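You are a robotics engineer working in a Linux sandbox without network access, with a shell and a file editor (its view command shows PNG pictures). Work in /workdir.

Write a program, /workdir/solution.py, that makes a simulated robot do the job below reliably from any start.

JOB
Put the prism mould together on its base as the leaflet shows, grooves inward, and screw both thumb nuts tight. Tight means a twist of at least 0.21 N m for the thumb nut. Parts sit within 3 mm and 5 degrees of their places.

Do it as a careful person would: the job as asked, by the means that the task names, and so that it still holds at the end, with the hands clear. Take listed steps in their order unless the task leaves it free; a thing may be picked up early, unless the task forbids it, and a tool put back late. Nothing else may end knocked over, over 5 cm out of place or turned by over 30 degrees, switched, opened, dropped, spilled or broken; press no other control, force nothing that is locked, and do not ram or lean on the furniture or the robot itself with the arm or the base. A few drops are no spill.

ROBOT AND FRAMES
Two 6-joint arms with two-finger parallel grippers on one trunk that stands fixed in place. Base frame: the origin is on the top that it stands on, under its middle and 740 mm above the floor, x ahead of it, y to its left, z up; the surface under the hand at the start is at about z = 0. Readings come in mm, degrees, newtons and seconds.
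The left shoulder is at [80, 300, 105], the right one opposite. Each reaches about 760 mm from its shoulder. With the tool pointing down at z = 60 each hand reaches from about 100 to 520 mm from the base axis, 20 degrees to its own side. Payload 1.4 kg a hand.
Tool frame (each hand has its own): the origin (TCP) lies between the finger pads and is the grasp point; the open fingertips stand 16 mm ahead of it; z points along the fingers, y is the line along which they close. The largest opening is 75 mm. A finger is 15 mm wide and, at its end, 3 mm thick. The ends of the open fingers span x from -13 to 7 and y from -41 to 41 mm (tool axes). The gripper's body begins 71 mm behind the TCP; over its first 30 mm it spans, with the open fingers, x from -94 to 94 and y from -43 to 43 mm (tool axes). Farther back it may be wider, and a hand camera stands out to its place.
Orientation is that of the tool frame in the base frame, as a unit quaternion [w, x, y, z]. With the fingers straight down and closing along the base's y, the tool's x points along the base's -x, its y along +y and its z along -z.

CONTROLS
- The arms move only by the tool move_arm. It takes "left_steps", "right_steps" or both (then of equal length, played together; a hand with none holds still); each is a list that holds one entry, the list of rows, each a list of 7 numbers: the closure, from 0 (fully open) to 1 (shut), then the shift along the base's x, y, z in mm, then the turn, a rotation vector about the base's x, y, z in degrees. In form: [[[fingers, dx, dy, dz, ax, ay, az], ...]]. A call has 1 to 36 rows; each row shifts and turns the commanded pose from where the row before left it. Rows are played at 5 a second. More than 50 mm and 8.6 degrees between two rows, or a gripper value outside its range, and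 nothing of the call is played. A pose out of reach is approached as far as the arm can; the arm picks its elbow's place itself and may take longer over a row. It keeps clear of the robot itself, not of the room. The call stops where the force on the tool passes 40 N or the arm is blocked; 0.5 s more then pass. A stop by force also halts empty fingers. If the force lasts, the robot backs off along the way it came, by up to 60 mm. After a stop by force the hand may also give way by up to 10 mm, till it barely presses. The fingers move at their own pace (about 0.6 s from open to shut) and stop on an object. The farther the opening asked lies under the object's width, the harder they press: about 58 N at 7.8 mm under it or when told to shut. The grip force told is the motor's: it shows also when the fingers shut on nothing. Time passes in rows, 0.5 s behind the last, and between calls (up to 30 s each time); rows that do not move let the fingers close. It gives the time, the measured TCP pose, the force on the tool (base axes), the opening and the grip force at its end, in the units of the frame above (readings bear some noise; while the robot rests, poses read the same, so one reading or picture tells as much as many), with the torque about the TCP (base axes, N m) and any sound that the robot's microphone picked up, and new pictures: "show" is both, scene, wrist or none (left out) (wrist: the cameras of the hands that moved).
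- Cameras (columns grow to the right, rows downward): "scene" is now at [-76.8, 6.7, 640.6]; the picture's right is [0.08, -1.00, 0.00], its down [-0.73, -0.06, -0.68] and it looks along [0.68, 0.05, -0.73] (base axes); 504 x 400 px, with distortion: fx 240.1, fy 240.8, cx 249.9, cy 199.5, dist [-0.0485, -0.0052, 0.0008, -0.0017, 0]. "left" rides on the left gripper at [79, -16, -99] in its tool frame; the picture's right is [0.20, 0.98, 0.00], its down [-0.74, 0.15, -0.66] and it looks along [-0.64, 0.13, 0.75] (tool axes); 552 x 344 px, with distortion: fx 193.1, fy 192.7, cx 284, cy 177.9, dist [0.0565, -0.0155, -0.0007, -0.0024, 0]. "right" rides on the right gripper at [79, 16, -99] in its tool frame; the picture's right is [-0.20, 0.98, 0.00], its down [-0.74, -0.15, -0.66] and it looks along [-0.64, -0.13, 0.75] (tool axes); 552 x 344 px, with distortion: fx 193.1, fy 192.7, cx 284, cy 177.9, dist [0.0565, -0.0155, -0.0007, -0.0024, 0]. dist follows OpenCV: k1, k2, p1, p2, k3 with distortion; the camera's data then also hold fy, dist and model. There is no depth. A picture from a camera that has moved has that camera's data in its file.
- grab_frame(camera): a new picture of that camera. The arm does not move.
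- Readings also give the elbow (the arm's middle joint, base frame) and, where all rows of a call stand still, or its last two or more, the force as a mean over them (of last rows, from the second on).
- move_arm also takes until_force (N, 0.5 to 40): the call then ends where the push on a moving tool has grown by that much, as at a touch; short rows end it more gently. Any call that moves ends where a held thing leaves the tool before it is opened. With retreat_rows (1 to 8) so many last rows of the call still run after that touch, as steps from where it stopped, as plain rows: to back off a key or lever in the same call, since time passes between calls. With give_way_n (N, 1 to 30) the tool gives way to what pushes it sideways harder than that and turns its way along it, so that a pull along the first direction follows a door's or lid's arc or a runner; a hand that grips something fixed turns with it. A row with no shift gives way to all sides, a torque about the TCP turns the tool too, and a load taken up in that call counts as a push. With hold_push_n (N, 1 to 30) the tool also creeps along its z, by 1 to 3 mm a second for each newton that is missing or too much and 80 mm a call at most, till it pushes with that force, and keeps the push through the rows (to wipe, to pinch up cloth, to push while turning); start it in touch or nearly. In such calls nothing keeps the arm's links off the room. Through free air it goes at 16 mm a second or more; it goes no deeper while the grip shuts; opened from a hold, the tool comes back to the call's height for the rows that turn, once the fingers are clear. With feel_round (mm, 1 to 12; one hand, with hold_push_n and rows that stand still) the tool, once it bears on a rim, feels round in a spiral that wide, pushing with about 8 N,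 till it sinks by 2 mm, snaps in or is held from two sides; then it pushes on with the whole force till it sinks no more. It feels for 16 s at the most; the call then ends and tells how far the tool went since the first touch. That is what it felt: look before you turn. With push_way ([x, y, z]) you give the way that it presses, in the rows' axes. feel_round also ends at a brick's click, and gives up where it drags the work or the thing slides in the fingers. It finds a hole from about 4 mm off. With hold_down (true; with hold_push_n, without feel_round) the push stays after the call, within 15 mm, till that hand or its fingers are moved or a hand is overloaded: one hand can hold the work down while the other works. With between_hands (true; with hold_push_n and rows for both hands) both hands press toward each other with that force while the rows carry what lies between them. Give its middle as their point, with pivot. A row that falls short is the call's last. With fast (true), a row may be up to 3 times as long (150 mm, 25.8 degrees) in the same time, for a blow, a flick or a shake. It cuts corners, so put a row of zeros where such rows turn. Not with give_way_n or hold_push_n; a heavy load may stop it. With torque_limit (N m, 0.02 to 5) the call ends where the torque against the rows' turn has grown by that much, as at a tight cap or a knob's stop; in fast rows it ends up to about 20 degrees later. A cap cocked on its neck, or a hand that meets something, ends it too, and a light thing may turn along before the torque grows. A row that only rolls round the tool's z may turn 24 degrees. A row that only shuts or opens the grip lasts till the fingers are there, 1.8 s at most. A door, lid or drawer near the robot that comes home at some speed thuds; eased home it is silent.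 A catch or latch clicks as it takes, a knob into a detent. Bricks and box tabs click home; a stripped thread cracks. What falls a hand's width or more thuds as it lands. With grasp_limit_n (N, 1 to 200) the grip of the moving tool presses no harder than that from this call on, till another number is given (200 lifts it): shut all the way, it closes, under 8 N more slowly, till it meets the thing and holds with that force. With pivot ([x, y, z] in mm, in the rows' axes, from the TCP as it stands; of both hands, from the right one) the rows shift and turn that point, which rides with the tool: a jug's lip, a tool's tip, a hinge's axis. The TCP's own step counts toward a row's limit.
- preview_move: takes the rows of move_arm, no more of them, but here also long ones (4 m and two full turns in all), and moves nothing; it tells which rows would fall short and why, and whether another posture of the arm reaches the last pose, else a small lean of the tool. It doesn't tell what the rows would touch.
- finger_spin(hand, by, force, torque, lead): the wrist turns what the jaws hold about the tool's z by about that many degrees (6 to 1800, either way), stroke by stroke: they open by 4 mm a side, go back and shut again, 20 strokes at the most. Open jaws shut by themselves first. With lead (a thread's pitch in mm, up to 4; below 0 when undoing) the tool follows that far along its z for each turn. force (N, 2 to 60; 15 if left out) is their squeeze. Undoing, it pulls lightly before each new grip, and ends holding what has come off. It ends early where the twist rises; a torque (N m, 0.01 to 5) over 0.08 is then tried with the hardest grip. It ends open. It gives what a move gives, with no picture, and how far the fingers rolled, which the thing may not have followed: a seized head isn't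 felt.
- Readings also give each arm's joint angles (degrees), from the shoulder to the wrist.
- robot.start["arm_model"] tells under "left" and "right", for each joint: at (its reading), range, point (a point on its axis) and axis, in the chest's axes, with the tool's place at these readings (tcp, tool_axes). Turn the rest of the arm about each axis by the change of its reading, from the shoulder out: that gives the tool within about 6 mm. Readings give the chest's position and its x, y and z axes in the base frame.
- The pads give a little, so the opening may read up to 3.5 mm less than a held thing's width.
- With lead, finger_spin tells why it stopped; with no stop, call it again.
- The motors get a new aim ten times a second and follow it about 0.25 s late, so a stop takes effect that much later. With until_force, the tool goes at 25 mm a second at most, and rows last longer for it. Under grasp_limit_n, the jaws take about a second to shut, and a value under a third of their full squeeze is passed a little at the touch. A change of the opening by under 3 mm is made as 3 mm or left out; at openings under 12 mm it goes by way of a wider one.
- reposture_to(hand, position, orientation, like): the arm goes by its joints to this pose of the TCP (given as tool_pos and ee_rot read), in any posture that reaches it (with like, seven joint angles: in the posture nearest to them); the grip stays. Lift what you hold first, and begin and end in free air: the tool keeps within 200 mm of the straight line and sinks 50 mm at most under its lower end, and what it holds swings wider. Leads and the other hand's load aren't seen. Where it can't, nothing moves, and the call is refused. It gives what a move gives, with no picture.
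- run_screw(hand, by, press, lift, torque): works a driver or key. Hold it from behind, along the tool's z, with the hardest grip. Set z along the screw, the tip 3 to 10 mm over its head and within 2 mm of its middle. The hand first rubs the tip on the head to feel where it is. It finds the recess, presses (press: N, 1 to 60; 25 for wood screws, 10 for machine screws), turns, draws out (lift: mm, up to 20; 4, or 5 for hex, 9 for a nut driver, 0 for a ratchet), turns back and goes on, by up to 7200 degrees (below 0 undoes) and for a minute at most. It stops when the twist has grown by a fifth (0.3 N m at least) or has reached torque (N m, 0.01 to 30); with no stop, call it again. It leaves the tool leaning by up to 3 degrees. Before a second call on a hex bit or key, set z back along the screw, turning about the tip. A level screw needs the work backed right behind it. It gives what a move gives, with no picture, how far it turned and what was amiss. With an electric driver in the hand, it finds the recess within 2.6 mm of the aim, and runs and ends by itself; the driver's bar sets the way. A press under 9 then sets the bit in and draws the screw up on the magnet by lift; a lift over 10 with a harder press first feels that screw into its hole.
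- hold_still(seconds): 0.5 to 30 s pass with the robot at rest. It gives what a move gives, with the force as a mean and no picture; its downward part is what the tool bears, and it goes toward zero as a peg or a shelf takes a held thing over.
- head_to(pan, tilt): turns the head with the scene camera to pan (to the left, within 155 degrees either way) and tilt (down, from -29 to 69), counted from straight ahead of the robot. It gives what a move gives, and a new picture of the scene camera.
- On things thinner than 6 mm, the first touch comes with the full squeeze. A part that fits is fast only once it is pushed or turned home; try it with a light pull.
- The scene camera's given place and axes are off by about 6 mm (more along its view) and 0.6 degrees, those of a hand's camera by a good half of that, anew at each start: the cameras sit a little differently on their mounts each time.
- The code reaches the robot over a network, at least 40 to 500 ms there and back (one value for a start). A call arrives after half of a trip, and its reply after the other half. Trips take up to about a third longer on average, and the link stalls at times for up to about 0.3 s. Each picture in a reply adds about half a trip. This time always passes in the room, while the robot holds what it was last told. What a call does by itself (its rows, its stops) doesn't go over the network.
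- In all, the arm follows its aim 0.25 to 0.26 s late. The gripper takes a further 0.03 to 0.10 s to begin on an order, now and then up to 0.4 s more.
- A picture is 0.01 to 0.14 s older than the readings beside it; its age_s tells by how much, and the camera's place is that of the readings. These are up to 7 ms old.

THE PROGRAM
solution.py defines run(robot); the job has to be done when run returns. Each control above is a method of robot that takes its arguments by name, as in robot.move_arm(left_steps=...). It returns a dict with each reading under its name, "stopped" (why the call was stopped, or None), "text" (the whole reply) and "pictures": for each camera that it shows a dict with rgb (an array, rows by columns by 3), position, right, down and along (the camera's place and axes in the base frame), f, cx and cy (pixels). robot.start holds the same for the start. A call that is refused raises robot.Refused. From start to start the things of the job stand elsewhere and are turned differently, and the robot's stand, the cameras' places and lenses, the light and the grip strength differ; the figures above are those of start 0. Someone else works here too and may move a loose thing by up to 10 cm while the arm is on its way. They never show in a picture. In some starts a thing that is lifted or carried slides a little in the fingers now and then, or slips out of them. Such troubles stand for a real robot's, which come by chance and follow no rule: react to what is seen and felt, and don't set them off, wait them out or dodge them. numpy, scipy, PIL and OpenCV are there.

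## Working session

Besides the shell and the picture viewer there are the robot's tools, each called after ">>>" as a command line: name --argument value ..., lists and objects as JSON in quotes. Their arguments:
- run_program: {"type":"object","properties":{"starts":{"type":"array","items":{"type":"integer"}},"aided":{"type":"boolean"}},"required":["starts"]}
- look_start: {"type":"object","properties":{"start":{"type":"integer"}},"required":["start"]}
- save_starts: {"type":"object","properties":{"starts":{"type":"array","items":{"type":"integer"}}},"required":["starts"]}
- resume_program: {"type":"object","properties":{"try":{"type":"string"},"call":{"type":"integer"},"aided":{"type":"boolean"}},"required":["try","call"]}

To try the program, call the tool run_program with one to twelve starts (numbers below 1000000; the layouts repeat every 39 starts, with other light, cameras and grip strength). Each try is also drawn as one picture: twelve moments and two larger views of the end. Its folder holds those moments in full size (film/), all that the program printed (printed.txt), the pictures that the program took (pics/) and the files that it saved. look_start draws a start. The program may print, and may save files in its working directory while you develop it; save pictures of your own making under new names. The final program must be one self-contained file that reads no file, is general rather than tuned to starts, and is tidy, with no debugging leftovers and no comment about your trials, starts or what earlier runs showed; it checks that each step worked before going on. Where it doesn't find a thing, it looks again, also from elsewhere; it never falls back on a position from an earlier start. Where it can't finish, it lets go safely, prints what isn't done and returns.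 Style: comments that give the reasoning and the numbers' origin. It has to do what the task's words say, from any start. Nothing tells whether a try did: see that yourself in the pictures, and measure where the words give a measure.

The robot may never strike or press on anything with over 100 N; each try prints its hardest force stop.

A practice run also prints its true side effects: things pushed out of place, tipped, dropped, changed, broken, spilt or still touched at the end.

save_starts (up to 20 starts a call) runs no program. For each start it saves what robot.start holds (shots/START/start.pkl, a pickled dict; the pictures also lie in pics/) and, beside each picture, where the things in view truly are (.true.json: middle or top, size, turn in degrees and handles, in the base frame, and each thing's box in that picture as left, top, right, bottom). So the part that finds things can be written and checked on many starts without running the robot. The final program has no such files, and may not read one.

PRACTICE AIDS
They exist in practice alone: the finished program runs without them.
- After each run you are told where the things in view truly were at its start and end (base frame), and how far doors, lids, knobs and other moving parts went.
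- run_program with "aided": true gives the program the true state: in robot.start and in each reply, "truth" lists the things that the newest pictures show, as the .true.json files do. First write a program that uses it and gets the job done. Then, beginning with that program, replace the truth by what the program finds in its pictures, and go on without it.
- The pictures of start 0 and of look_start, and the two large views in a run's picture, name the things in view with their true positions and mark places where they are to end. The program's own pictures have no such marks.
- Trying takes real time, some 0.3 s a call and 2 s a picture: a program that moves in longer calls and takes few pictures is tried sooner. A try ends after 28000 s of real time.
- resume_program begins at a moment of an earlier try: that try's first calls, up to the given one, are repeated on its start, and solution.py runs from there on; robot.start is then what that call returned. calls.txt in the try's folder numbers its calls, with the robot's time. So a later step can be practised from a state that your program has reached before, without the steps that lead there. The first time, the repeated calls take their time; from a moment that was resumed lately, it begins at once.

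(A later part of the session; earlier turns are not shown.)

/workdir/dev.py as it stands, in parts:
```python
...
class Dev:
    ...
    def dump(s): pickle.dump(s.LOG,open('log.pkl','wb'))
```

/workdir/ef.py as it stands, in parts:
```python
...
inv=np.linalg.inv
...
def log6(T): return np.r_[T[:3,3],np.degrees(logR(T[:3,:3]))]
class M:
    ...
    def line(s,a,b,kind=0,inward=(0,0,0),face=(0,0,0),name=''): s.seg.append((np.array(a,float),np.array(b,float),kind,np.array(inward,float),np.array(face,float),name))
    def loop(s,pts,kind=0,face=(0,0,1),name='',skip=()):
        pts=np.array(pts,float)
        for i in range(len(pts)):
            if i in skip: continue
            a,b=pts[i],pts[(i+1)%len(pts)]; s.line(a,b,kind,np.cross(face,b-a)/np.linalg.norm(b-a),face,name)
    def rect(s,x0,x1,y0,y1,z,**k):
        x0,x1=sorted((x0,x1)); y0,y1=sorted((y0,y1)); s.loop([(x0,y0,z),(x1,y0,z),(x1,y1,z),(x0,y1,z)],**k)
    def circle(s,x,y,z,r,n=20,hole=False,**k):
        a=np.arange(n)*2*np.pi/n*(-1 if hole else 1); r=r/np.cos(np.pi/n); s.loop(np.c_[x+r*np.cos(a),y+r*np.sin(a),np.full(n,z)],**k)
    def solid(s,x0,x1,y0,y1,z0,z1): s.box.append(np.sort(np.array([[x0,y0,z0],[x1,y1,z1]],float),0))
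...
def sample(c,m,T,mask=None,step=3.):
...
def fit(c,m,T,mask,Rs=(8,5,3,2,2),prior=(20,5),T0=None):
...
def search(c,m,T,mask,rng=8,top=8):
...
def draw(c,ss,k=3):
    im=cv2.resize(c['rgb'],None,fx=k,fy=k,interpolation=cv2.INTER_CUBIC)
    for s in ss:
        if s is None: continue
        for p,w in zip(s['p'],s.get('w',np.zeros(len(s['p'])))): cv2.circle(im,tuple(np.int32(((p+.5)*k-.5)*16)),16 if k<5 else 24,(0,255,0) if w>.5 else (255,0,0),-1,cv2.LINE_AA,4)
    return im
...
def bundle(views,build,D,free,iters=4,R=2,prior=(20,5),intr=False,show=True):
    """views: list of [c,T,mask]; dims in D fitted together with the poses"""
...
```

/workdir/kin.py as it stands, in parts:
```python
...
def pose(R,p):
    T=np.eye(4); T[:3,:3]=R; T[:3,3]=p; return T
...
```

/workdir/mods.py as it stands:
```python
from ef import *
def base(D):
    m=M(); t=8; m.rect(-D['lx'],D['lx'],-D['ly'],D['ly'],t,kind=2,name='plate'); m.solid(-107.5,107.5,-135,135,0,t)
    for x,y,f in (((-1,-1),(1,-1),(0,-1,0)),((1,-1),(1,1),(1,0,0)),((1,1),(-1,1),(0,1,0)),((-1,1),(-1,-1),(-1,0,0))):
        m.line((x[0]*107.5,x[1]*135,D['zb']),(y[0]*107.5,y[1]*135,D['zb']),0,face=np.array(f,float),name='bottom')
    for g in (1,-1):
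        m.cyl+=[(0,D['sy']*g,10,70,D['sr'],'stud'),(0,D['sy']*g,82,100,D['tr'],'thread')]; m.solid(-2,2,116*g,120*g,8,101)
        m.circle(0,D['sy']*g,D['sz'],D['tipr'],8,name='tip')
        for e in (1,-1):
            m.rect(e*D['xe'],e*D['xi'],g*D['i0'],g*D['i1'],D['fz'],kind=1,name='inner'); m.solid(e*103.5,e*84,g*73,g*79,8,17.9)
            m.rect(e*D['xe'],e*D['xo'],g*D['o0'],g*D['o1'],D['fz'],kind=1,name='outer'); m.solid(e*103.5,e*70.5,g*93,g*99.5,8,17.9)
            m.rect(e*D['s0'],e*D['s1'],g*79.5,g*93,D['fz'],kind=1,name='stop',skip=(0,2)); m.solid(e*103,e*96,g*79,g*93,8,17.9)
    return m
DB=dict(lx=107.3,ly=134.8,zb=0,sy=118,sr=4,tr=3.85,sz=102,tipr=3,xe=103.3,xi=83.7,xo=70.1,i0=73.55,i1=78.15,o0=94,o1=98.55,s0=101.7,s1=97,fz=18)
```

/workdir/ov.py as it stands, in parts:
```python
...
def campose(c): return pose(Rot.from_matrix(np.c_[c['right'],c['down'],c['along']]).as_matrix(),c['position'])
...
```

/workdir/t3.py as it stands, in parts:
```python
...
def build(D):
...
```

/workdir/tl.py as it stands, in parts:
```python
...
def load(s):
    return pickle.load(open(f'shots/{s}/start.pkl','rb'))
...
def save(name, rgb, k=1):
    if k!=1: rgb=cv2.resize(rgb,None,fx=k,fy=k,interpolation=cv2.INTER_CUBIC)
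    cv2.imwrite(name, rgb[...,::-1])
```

```bash
cd /workdir; cat >> mods.py <<'EOF'
def plate(D):
    m=M(); L=D['L']; pts=[(L,D['b']),(-L,D['b']),(-L,D['f'])]
    for x in (-D['g2'],-D['g1'],D['g1'],D['g2']): pts+=[(x-D['gw'],D['f']),(x-D['gw'],D['gb']),(x+D['gw'],D['gb']),(x+D['gw'],D['f'])]
    pts+=[(L,D['f'])]
    m.loop([(x,y,40) for x,y in pts],kind=1,name='top'); m.solid(-95,95,-2,6,0,39.9)
    e=[-95,-80.5,-69.5,-30.5,-19.5,19.5,30.5,69.5,80.5,95]
    for i in range(0,10,2):
        m.solid(e[i],e[i+1],-6,0,0,37.5); m.line((e[i],-6,D['z0']),(e[i+1],-6,D['z0']),0,face=np.array([0,-1.,0]),name='foot')
    m.line((-95,6,D['z0']),(95,6,D['z0']),0,face=np.array([0,1.,0]),name='foot')
    for x in (-D['g2'],-D['g1'],D['g1'],D['g2']):
        for g in (1,-1): m.line((x+g*D['vw'],-6,2),(x+g*D['vw'],-6,36),0,face=np.array([0,-1.,0]),name='groove')
    for g in (1,-1):
        for y in (-6,6): m.line((g*95,y,2),(g*95,y,38),0,name='corner')
    return m
DP=dict(L=95,b=6,f=-6,g1=25,g2=75,gw=7,gb=-2,z0=0,vw=5.5)
def hopper(D):
    m=M(); H=D['H']; X,Y=D['X'],D['Y']; m.rect(-X,X,-Y,Y,H,kind=0,name='rim')
    for a,b in ((-D['xi'],-D['d1']),(-D['d0'],D['d0']),(D['d1'],D['xi'])):
        m.loop([(a,-D['yi'],H),(a,D['yi'],H),(b,D['yi'],H),(b,-D['yi'],H)],kind=0,name='cell')
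    for g in (1,-1):
        m.solid(g*X,g*D['xi'],-Y,Y,0,H); m.solid(-X,X,g*Y,g*D['yi'],0,H); m.solid(g*D['d0'],g*D['d1'],-Y,Y,D['dz'],H)
        m.line((g*D['X0'],-Y,0),(g*D['X0'],Y,0),0,face=np.array([g,0,0.]),name='footx'); m.line((g*D['xi0'],-Y,0),(g*D['xi0'],Y,0),0,face=np.array([-g,0,0.]),name='infoot')
        for e in (1,-1):
            m.line((e*X,g*D['Y0'],0),(e*13,g*D['Y0'],0),0,face=np.array([0,g,0.]),name='footy')
            m.line((e*D['ew'],g*(Y+1),D['ez']),(e*D['ew'],g*108,D['ez']),0,name='strap')
            m.line((e*X,g*Y,1),(e*X,g*Y,H-1),0,name='corner')
            m.line((g*D['d00'],-D['yi'],D['dz']),(g*D['d00'],D['yi'],D['dz']),0,face=np.array([-g,0,0.]),name='divfoot') if e>0 else m.line((g*D['d10'],-D['yi'],D['dz']),(g*D['d10'],D['yi'],D['dz']),0,face=np.array([g,0,0.]),name='divfoot')
        m.circle(0,g*D['ey'],D['ez'],D['hr'],10,name='hole')
        a=np.radians(np.linspace(-30,210,13)); p=np.c_[D['er']*np.cos(a),g*(D['ey']+D['er']*np.sin(a)),np.full(13,D['ez'])]
        for i in range(12): m.line(p[i],p[i+1],0,name='ear')
    return m
DH=dict(H=28,X=75,Y=85,xi=70,yi=80,d0=22.5,d1=27.5,dz=0,X0=75,Y0=85,xi0=70,ew=11,ez=4,ey=118,hr=5,er=14,d00=22.5,d10=27.5)
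def ring(D):
    m=M(); m.circle(0,0,D['h'],D['r'],16,kind=1,name='top'); m.circle(0,0,D['h'],D['ri'],10,hole=True,kind=1,name='hole'); m.circle(0,0,0,D['r0'],16,name='foot',face=(0,0,1)); m.cyl+=[(0,0,1,D['h']-1,D['rs'],'side')]
    for a in (.5,.707,.866): m.solid(-a*D['r'],a*D['r'],-np.sqrt(1-a*a)*D['r'],np.sqrt(1-a*a)*D['r'],0,D['h'])
    return m
def wall(D):
    m=M(); m.rect(-D['L'],D['L'],-D['w'],D['w'],40,kind=1,name='top'); m.solid(-83.5,83.5,-5,5,0,39.9)
    for g in (1,-1):
        m.line((-83.5,5*g,0),(83.5,5*g,0),0,face=np.array([0,g,0.]),name='foot'); m.line((83.5*g,-5,0),(83.5*g,5,0),0,face=np.array([g,0,0.]),name='foot')
        for y in (-5,5): m.line((g*83.5,y,2),(g*83.5,y,38),0,name='corner')
    return m
def Z(x,y,z,a): return pose(rot([0,0,np.radians(a)]),[x,y,z])
def gmask(h):
    mask=np.zeros((344,552),np.uint8); p=np.array([(233,138),(241,146),(212,270),(290,272),(294,256),(322,258),(324,170),(339,156),(415,235),(436,290),(400,344),(150,344),(122,240)])
    if h=='right': p=np.array([(340,134),(332,142),(358,270),(282,266),(276,252),(248,254),(246,170),(230,152),(160,225),(130,280),(170,344),(420,344),(452,232)])
    cv2.fillPoly(mask,[p],1); return mask>0
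def pic(r,h):
    c=dict(r['pictures'][h]); c['cx']-=.5; c['cy']-=.5; return c
EOF
cat > t8.py <<'EOF'
from mods import *
L=pickle.load(open('runs/005_start0/log.pkl','rb')); L4=pickle.load(open('runs/004_start0/log.pkl','rb'))
mask=gmask('right')
cs=[pic(r,'right') for r in [L[i][4] for i in range(100,112)]+[L4[i][4] for i in range(24,30)] if 'right' in r['pictures']]
views=[]; m=hopper(DH); out=[]
for c in cs:
    T,s=search(c,m,inv(campose(c))@Z(398,-280,4,0),mask,8); print(len(s['w']),s['w'].mean().round(2),log6(inv(campose(c))@Z(398,-280,4,0)@inv(T)))
    views.append([c,T,mask])
D,SS=bundle(views,hopper,DH,[k for k in DH if k not in ('X',)],6,R=3)
D,SS=bundle(views,hopper,D,[k for k in DH if k not in ('X',)],3,R=2)
pickle.dump((views,D),open('v/hop.pkl','wb'))
save('v/a.png',np.vstack([draw(views[i][0],[SS[i]],3)[:720] for i in (6,9)]))
EOF
python3 t8.py
```

```text
386 0.8 [ 1.12  0.32 -2.59 -0.54 -0.83  0.11]
385 0.86 [ 1.04  3.05 -4.15  0.27 -0.62  0.2 ]
485 0.77 [10.29  3.86 -6.11  0.08 -2.61 -0.07]
557 0.85 [ 0.39  3.67 -0.02 -0.81 -0.    0.85]
341 0.9 [-1.45  4.7  -2.12 -0.14 -0.08  0.48]
376 0.86 [ 3.51  4.21 -7.65  0.54 -0.63  0.43]
846 0.82 [ 1.55  2.61 -0.38 -0.43 -0.86  0.36]
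744 0.83 [ 8.03  1.37 -1.92 -0.63 -1.66 -0.29]
902 0.8 [ 0.62  2.14 -1.25  0.45  0.11  1.17]
641 0.85 [ 2.57  0.86 -3.62 -0.31 -0.88  0.78]
726 0.81 [-2.62 -2.91 -5.73 -0.74 -0.3   0.04]
396 0.85 [ 1.2   2.88 -3.16  0.16 -0.55 -0.22]
721 0.84 [ 4.08  2.55  0.69 -0.85 -1.24  0.34]
438 0.82 [-3.76  6.15 -5.62  1.09  0.53  0.54]
624 0.81 [ 2.8   2.1  -3.86 -0.31 -0.64  0.61]
330 0.85 [-2.18  2.23 -3.79 -0.23  0.16  0.46]
872 0.83 [ 0.5   3.26 -2.3   0.02 -0.78  0.27]
672 0.86 [ 2.06  0.89 -2.51 -0.53 -0.64  0.29]
{'H': '27.39±0.11', 'Y': '85.09±0.05', 'xi': '70.41±0.03', 'yi': '80.41±0.04', 'd0': '22.71±0.02', 'd1': '27.45±0.02', 'dz': '0.20±0.14', 'X0': '75.17±0.09', 'Y0': '85.14±0.08', 'xi0': '70.35±0.07', 'ew': '12.89±0.03', 'ez': '7.68±0.11', 'ey': '118.34±0.06', 'hr': '4.61±0.02', 'er': '14.25±0.03', 'd00': '22.68±0.07', 'd10': '27.55±0.06'}
cell n5025 w0.90 r-0.01±0.18 | corner n124 w0.89 r-0.02±0.25 | divfoot n1185 w0.89 r0.00±0.16 | ear n243 w0.90 r-0.02±0.19 | footx n406 w0.90 r-0.01±0.12 | footy n115 w0.90 r-0.05±0.13 | hole n204 w0.90 r0.02±0.27 | infoot n589 w0.89 r0.03±0.29 | rim n2416 w0.87 r-0.02±0.35 | strap n176 w0.90 r-0.02±0.16
{'H': '27.54±0.11', 'Y': '85.08±0.05', 'xi': '70.38±0.03', 'yi': '80.39±0.04', 'd0': '22.70±0.02', 'd1': '27.44±0.02', 'dz': '0.28±0.14', 'X0': '75.06±0.09', 'Y0': '85.10±0.08', 'xi0': '70.39±0.07', 'ew': '12.88±0.03', 'ez': '7.81±0.11', 'ey': '118.41±0.06', 'hr': '4.61±0.02', 'er': '14.24±0.03', 'd00': '22.64±0.07', 'd10': '27.54±0.06'}
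cell n5023 w0.90 r-0.01±0.12 | corner n125 w0.89 r-0.03±0.22 | divfoot n1186 w0.89 r0.01±0.13 | ear n243 w0.87 r-0.01±0.15 | footx n406 w0.90 r-0.01±0.11 | footy n115 w0.90 r-0.05±0.14 | hole n204 w0.87 r0.02±0.16 | infoot n591 w0.88 r0.02±0.22 | rim n2416 w0.85 r-0.04±0.24 | strap n177 w0.90 r-0.03±0.16
```

View /workdir/v/a.png

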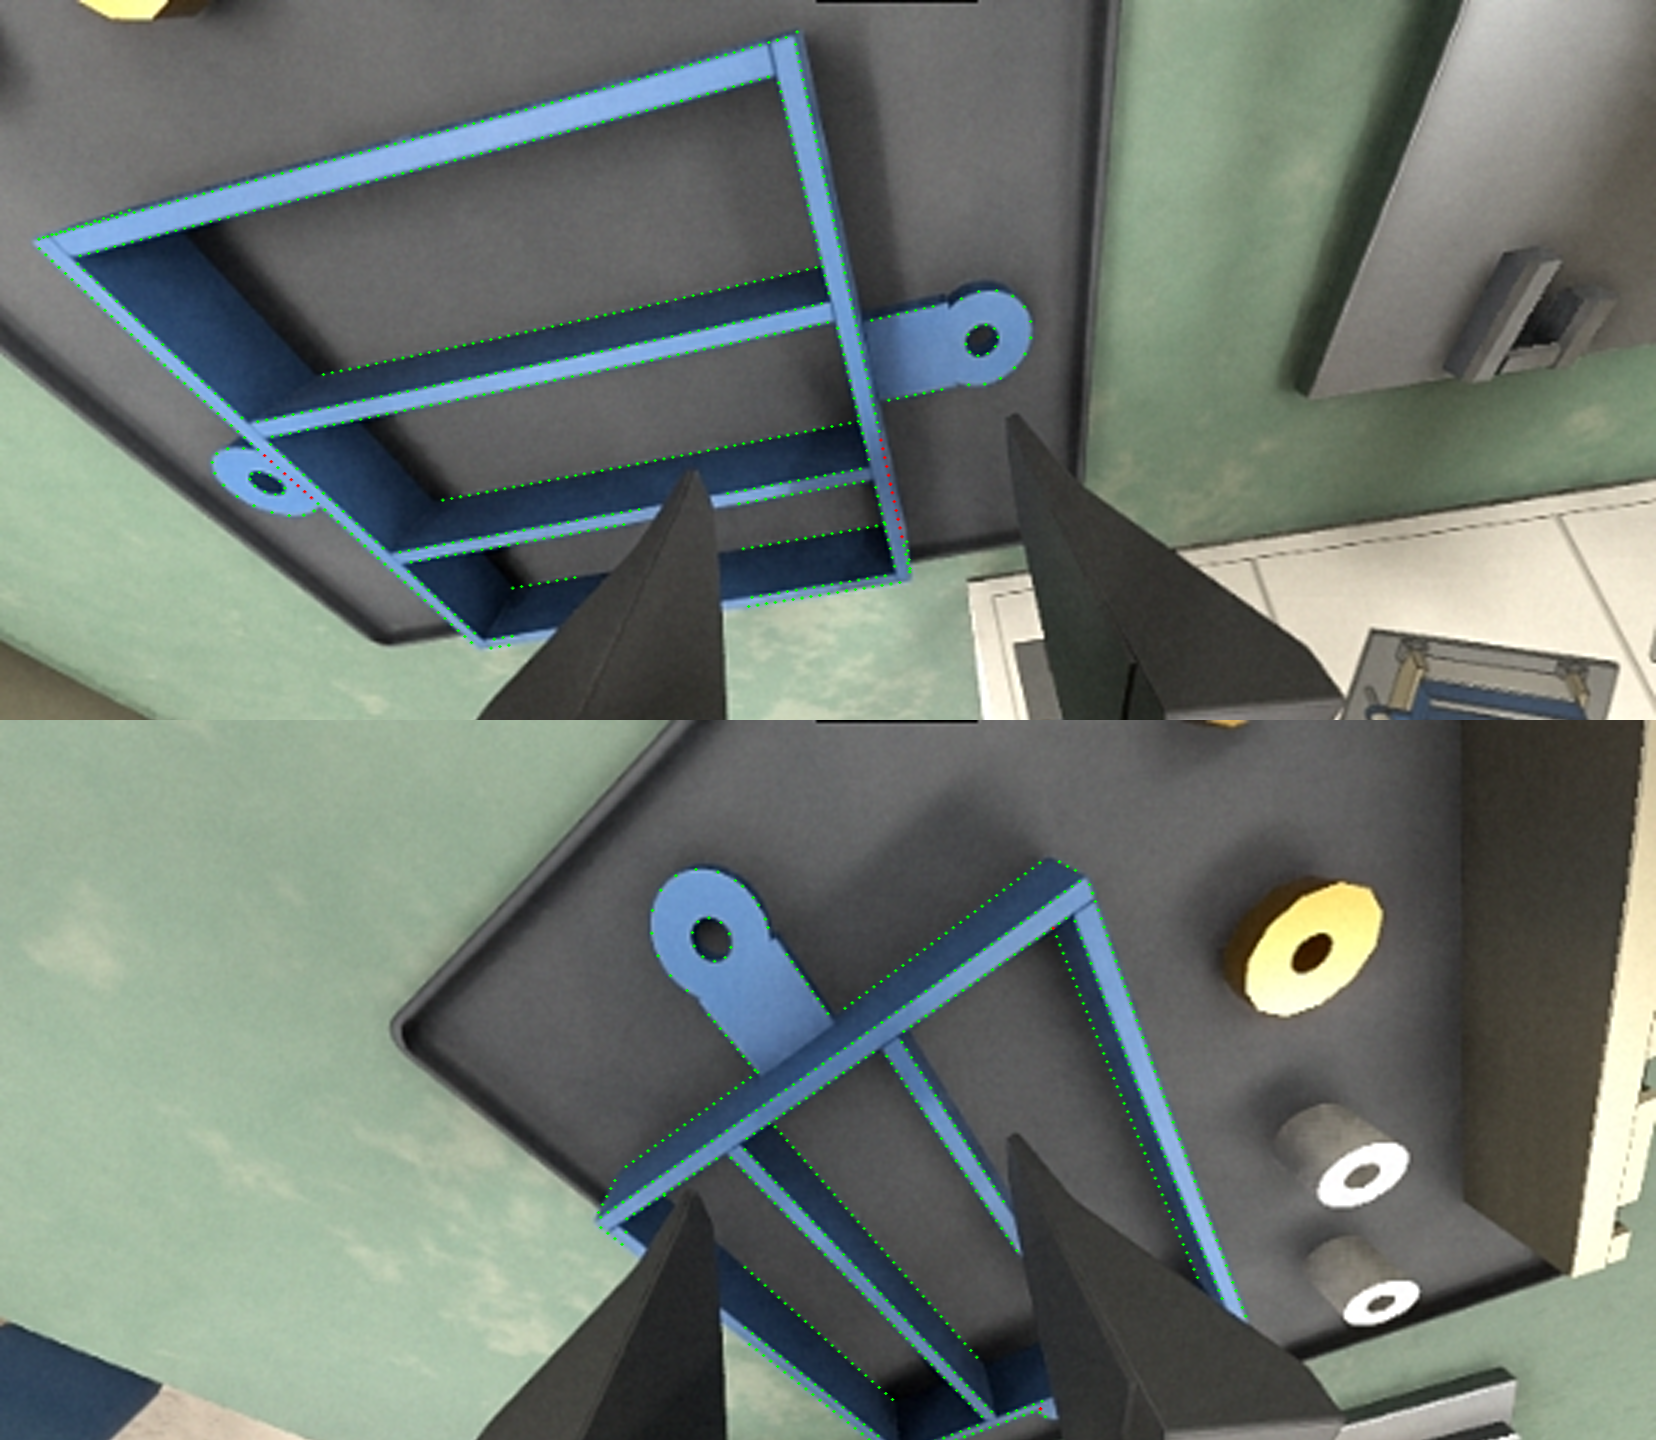

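```bash
cd /workdir; cat > t9.py <<'EOF'
from mods import *
views,D=pickle.load(open('v/hop.pkl','rb'))
S=118/118.4; Hp=Z(398,-280,4,0)
def sub(build,D,X,free,minn=30,rng=2):
    vs=[]
    for c,T,mask in views:
        T0=T@inv(Hp)@X; s=sample(c,build(D),T0,mask)
        if s is None or len(s['p'])<minn: continue
        vs.append([c,T0,mask])
    return vs
# plate
vs=sub(plate,DP,Z(238,-280,4,-90),None,150)
for v in vs: v[1]=fit(v[0],plate(DP),v[1],v[2],(4,3,2),prior=(2,.3))[0]
Dp,SS=bundle(vs,plate,DP,[k for k in DP if k not in ('g2','b')],5,prior=(1,.1))
ims=[draw(vs[i][0],[SS[i]],3)[:480] for i in (2,5)]
# rings: poses tied to the hopper's camera poses
for nm,X0,D0 in (('collar',Z(283,-245,4,0),dict(h=24,r=11,ri=4.7,r0=11,rs=11)),('collar',Z(283,-180,4,0),dict(h=24,r=11,ri=4.7,r0=11,rs=11)),('nut',Z(283,-315,4,0),dict(h=16,r=13.7,ri=4,r0=13.7,rs=13.7))):
    vs=sub(ring,D0,X0,None,30)
    for v in vs: v[1]=fit(v[0],ring(D0),v[1],v[2],(4,3,2),prior=(.7,.05))[0]
    Dr,SS=bundle(vs,ring,D0,list(D0),4,prior=(.3,.03))
L4=pickle.load(open('runs/004_start0/log.pkl','rb')); mk=gmask('left'); vs=[]
def walls(D):
    m=M()
    for x,y in ((290,326),(340,334),(390,326),(440,334)):
        w=wall(D); T=Z(x,y,4,-90)
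        m.seg+=[(xf(T,a),xf(T,b),k,T[:3,:3]@i,T[:3,:3]@f,n) for a,b,k,i,f,n in w.seg]; m.box+=[np.sort(xf(T,b),0) for b in w.box]
    w=plate(Dp); T=Z(240,330,4,-90)
    m.seg+=[(xf(T,a),xf(T,b),k,T[:3,:3]@i,T[:3,:3]@f,'p'+n) for a,b,k,i,f,n in w.seg]; m.box+=[np.sort(xf(T,b),0) for b in w.box]
    return m
DW=dict(L=83.5,w=5)
for i in (0,2,3,4,5,6,11,12,13):
    c=pic(L4[i][4],'left'); T,s=search(c,walls(DW),inv(campose(c)),mk,8); vs.append([c,T,mk])
Dw,SS=bundle(vs,walls,DW,list(DW),4,prior=(200,5))
ims.append(draw(vs[4][0],[SS[4]],3)[:660])
save('v/a.png',np.vstack(ims))
EOF
python3 t9.py
```

```text
{'L': '94.80±0.04', 'f': '-5.99±0.02', 'g1': '24.99±0.03', 'gw': '6.79±0.02', 'gb': '-1.74±0.02', 'z0': '0.09±0.10', 'vw': '5.40±0.03'}
corner n161 w0.85 r-0.04±0.19 | foot n526 w0.84 r0.00±0.20 | groove n249 w0.84 r-0.00±0.21 | top n1961 w0.89 r0.03±0.17
{'h': '23.62±0.09', 'r': '11.15±0.02', 'ri': '4.31±0.03', 'r0': '11.19±0.04', 'rs': '11.02±0.03'}
foot n106 w0.81 r-0.01±0.25 | hole n110 w0.91 r-0.01±0.13 | side n84 w0.78 r-0.01±0.31 | top n190 w0.91 r-0.01±0.12
{'h': '23.58±0.08', 'r': '11.15±0.02', 'ri': '4.32±0.02', 'r0': '11.18±0.04', 'rs': '11.00±0.03'}
foot n116 w0.83 r-0.01±0.25 | hole n119 w0.91 r-0.02±0.14 | side n108 w0.85 r-0.02±0.28 | top n213 w0.90 r-0.01±0.14
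{'h': '17.30±0.11', 'r': '13.70±0.02', 'ri': '4.04±0.03', 'r0': '13.43±0.05', 'rs': '13.11±0.04'}
foot n100 w0.35 r-0.07±0.71 | hole n100 w0.90 r-0.02±0.16 | side n39 w0.78 r0.08±0.47 | top n191 w0.90 r-0.02±0.21
{'L': '82.88±0.04', 'w': '4.86±0.01'}
corner n239 w0.79 r-0.05±0.22 | foot n1054 w0.38 r-0.33±0.61 | pcorner n57 w0.82 r0.05±0.24 | pfoot n222 w0.85 r-0.05±0.14 | pgroove n126 w0.80 r0.00±0.27 | ptop n925 w0.89 r-0.02±0.20 | top n3350 w0.80 r-0.05±0.51
```

View /workdir/v/a.png

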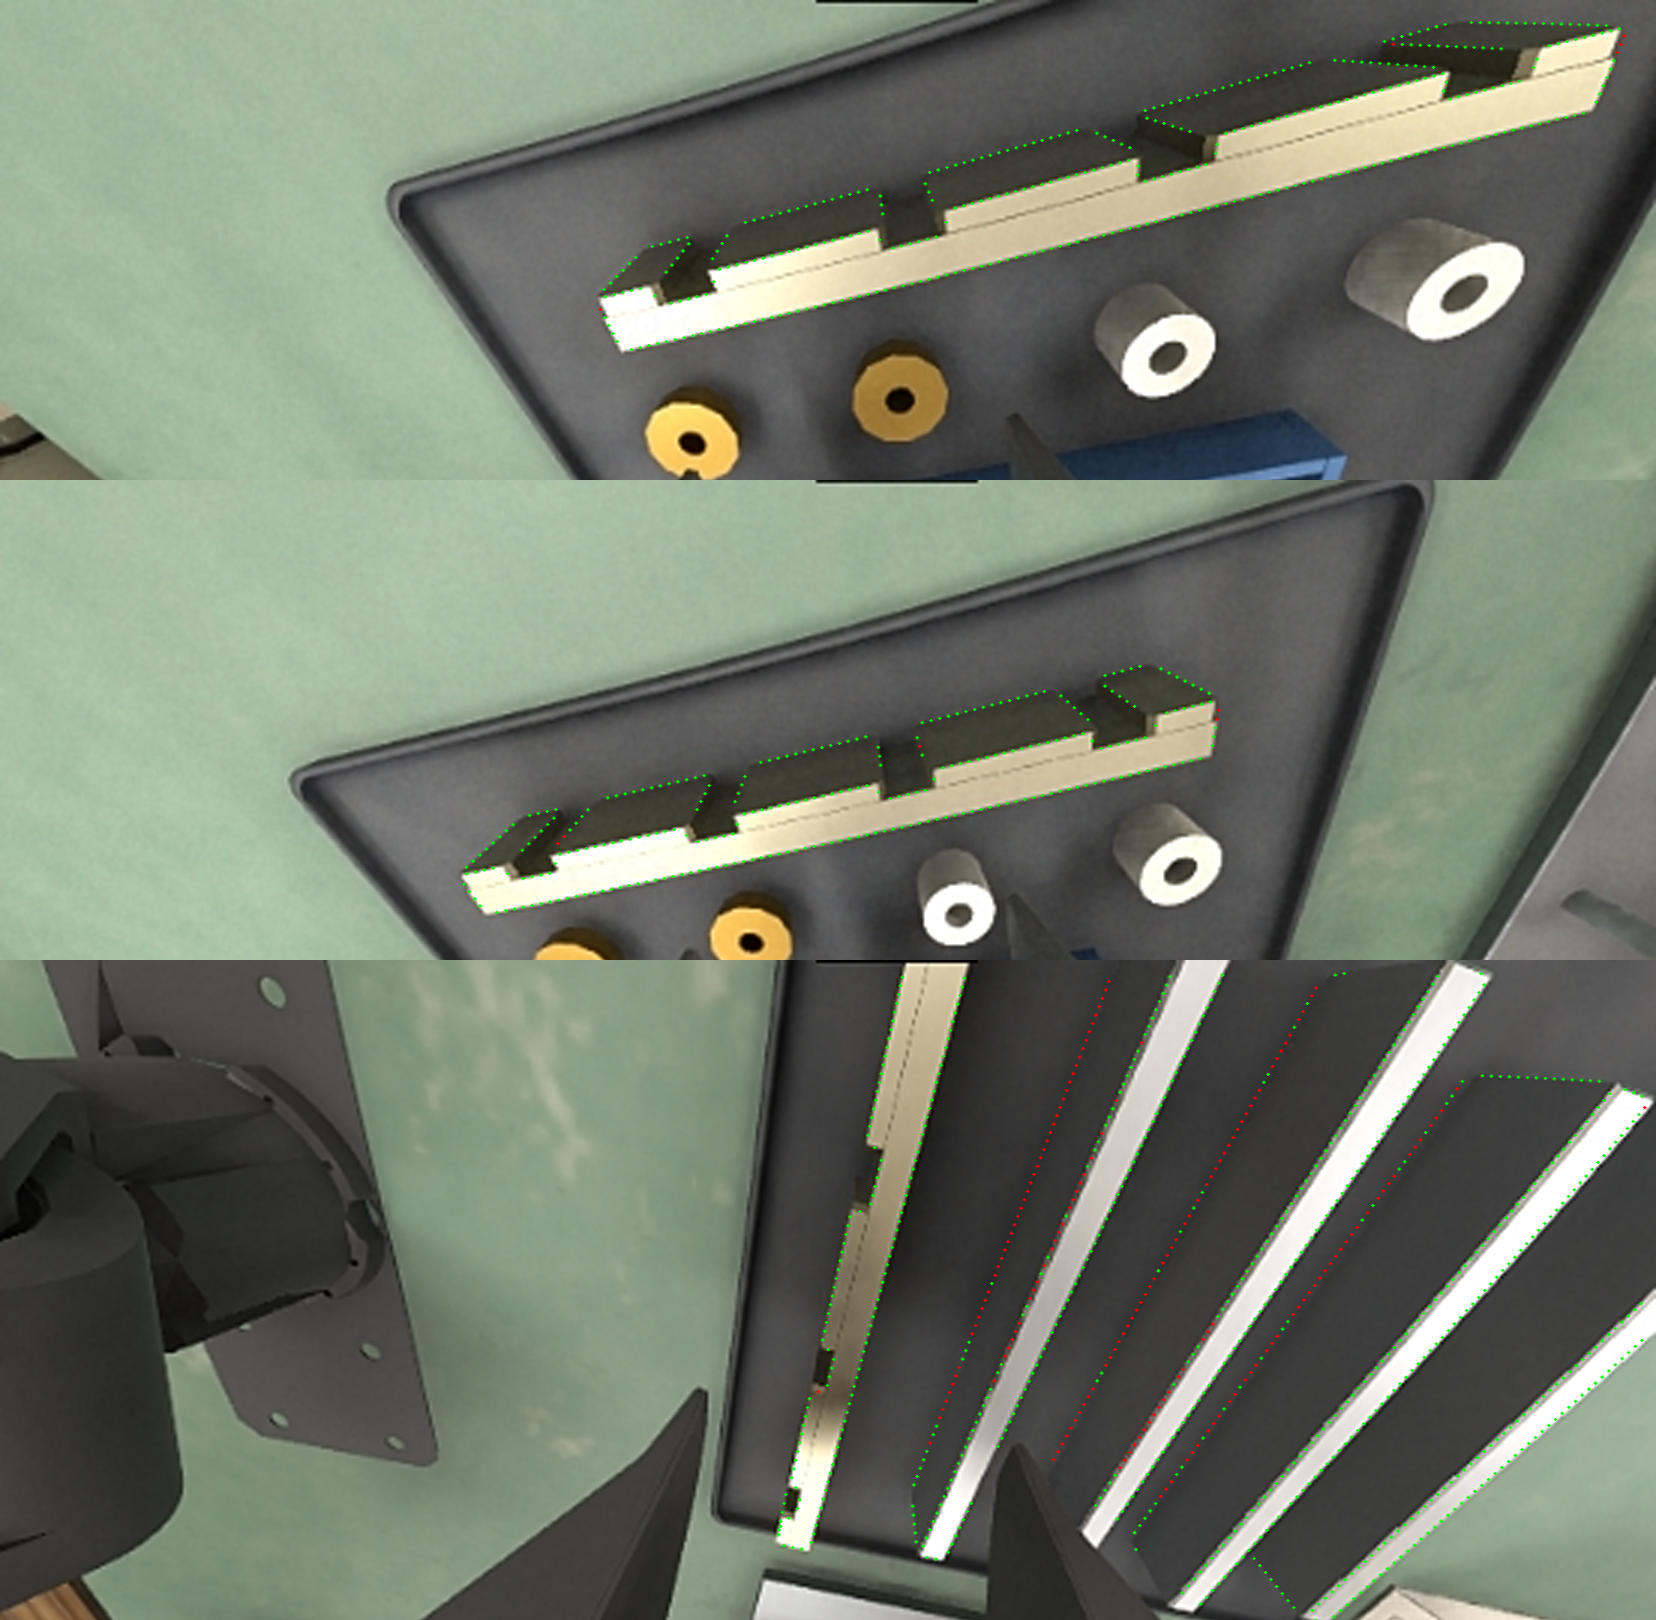

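```bash
cd /workdir && ls -la && cat tl.py kin.py dev.py ov.py
```

```text
total 108
drwxr-xr-x  8 agent agent 4096 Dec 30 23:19 .
drwxr-xr-x 22 root  root  4096 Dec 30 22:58 ..
drwxr-xr-x  2 agent agent 4096 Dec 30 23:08 __pycache__
-rw-r--r--  1 agent agent 1714 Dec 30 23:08 dev.py
-rw-r--r--  1 agent agent 9051 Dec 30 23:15 ef.py
-rw-r--r--  1 agent agent 1773 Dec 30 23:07 kin.py
-rw-r--r--  1 agent agent 4845 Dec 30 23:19 mods.py
-rw-r--r--  1 agent agent  665 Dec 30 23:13 ov.py
drwxr-xr-x  2 agent agent 4096 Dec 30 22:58 pics
drwxr-xr-x  5 agent agent 4096 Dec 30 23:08 runs
drwxr-xr-x 41 agent agent 4096 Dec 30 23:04 shots
-rw-r--r--  1 agent agent 2707 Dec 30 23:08 solution.py
drwxr-xr-x  3 agent agent 4096 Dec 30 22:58 start0
-rw-r--r--  1 agent agent  987 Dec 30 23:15 t1.py
-rw-r--r--  1 agent agent  719 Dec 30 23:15 t2.py
-rw-r--r--  1 agent agent 1984 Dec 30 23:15 t3.py
-rw-r--r--  1 agent agent  722 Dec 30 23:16 t4.py
-rw-r--r--  1 agent agent 1742 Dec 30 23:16 t5.py
-rw-r--r--  1 agent agent  650 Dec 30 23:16 t6.py
-rw-r--r--  1 agent agent 2083 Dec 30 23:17 t7.py
-rw-r--r--  1 agent agent  752 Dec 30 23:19 t8.py
-rw-r--r--  1 agent agent 1769 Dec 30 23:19 t9.py
-rw-r--r--  1 agent agent  340 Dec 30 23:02 tl.py
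drwxr-xr-x  2 agent agent 4096 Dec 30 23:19 v
import pickle, json, numpy as np, cv2
def load(s):
    return pickle.load(open(f'shots/{s}/start.pkl','rb'))
def truth(s):
    return json.load(open(f'shots/{s}/pics/000_scene.true.json'))['things']
def save(name, rgb, k=1):
    if k!=1: rgb=cv2.resize(rgb,None,fx=k,fy=k,interpolation=cv2.INTER_CUBIC)
    cv2.imwrite(name, rgb[...,::-1])
import numpy as np
from scipy.spatial.transform import Rotation as Rot
def quatR(q): return Rot.from_quat([q[1],q[2],q[3],q[0]]).as_matrix()
def rot(v):
    v=np.asarray(v,float); a=np.linalg.norm(v)
    if a<1e-12: return np.eye(3)
    x,y,z=v/a; K=np.array([[0,-z,y],[z,0,-x],[-y,x,0]])
    return np.eye(3)+np.sin(a)*K+(1-np.cos(a))*K@K
def logR(R): return Rot.from_matrix(R).as_rotvec()
def pose(R,p):
    T=np.eye(4); T[:3,:3]=R; T[:3,3]=p; return T
DOWN=np.diag([-1.,1,-1])
def ori(yaw=0,pitch=0,roll=0):
    return rot([0,0,np.radians(yaw)])@rot([0,np.radians(pitch),0])@rot([np.radians(roll),0,0])@DOWN
J=[0,1,3,4,5,6]
class Kin:
    def __init__(s,start,h):
        m=start['arm_model'][h]; c=np.array(start['chest position'])
        s.at=np.array(m['at'])[J]; s.rng=np.array(m['range'])[J]
        s.pt=np.array(m['point'])[J]+c; s.ax=np.array(m['axis'])[J]; s.ax/=np.linalg.norm(s.ax,axis=1)[:,None]
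        s.T0=pose(Rot.from_matrix(np.array(m['tool_axes']).T).as_matrix(),np.array(m['tcp'])+c)
    def fk(s,q,jac=False):
        T=np.eye(4); P=[];A=[]
        for i in range(6):
            P.append(T[:3,:3]@s.pt[i]+T[:3,3]); A.append(T[:3,:3]@s.ax[i])
            R=rot(s.ax[i]*np.radians(q[i]-s.at[i])); T=T@pose(R,s.pt[i]-R@s.pt[i])
        T=T@s.T0
        if not jac: return T
        P=np.array(P);A=np.array(A)
        return T,np.vstack([np.cross(A,T[:3,3]-P).T*np.pi/180,A.T])
    def ik(s,T,q=None):
        q=np.array(s.at if q is None else q,float)
        for _ in range(60):
            F,Jm=s.fk(q,True)
            e=np.r_[T[:3,3]-F[:3,3],np.degrees(logR(T[:3,:3]@F[:3,:3].T))]
            if np.abs(e).max()<1e-4: break
            d=np.linalg.solve(Jm.T@Jm+1e-4*np.eye(6),Jm.T@e)
            q+=d*min(1,15/np.abs(d).max())
        return q
import numpy as np, pickle, re
from kin import *
np.set_printoptions(precision=2,suppress=True,linewidth=200)
class Dev:
    def __init__(s,robot,start=None):
        s.r=robot; s.LOG=[]; st=robot.start
        s.K={h:Kin(start or st,h) for h in ('left','right')}
        s.cmd={h:pose(quatR(st[h+'_ee_rot']),st[h+'_tool_pos']) for h in s.K}
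        s.g={h:0 for h in s.K}; s.last=st
    def meas(s,h): return pose(quatR(s.last[h+'_ee_rot']),s.last[h+'_tool_pos'])
    def go(s,h,p,R=None,g=None,show=None,tag='',still=1,v=25,quiet=False,**kw):
        if g is not None: s.g[h]=g
        g=s.g[h]; T0=s.cmd[h]
        if R is None: R=T0[:3,:3]
        T=pose(R,p); q=s.K[h].ik(T); rg=s.K[h].rng
        if (q<rg[:,0]+2).any() or (q>rg[:,1]-2).any() or np.linalg.norm(s.K[h].fk(q)[:3,3]-p)>.5: print('UNREACH',tag,p,q); return
        d=T[:3,3]-T0[:3,3]; w=np.degrees(logR(R@T0[:3,:3].T))
        n=int(max(1,np.ceil(np.linalg.norm(d)/v),np.ceil(np.linalg.norm(w)/6)))
        rows=[[g,*map(float,d/n),*map(float,w/n)]]*n+[[g,0,0,0,0,0,0]]*still
        kw[h+'_steps']=[rows]
        if show: kw['show']=show
        r=s.r.move_arm(**kw); s.cmd[h]=T; s.last=r
        s.LOG.append((tag,h,T,q,r))
        M=s.meas(h)
        t=[l for l in r['text'].split('\n') if not re.match(r'(t:|left_|right_|chest|head|left joints|right joints)',l)]
        if not quiet or t: print(tag,h,np.array(p),'err',M[:3,3]-p,'dq',np.array(r[h+'_joint angles'])[J]-q,r[h+'_force'],r[h+'_grip_width'],r['stopped'] or '',r['t'],t or '')
        return r
    def cam(s,h,c,R,**kw):
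        m=np.array([79,-16 if h=='left' else 16,-99.])
        return s.go(h,np.array(c)-R@m,R,**kw)
    def dump(s): pickle.dump(s.LOG,open('log.pkl','wb'))
from tl import *; from kin import *
def campose(c): return pose(Rot.from_matrix(np.c_[c['right'],c['down'],c['along']]).as_matrix(),c['position'])
def proj(c,P):
    x=P[...,0]/P[...,2]; y=P[...,1]/P[...,2]; k1,k2,p1,p2,k3=c['dist']; r=x*x+y*y
    g=1+r*(k1+r*(k2+r*k3))
    return np.stack([c['f']*(x*g+2*p1*x*y+p2*(r+2*x*x))+c['cx'],c['fy']*(y*g+p1*(r+2*y*y)+2*p2*x*y)+c['cy']],-1)
def ray(c,uv):
    K=np.array([[c['f'],0,c['cx']],[0,c['fy'],c['cy']],[0,0,1]])
    p=cv2.undistortPointsIter(np.array(uv,float).reshape(-1,1,2),K,np.array(c['dist']),None,None,(3,50,1e-8)).reshape(-1,2)
    return np.c_[p,np.ones(len(p))]
def xf(T,P): return P@T[:3,:3].T+T[:3,3]
```

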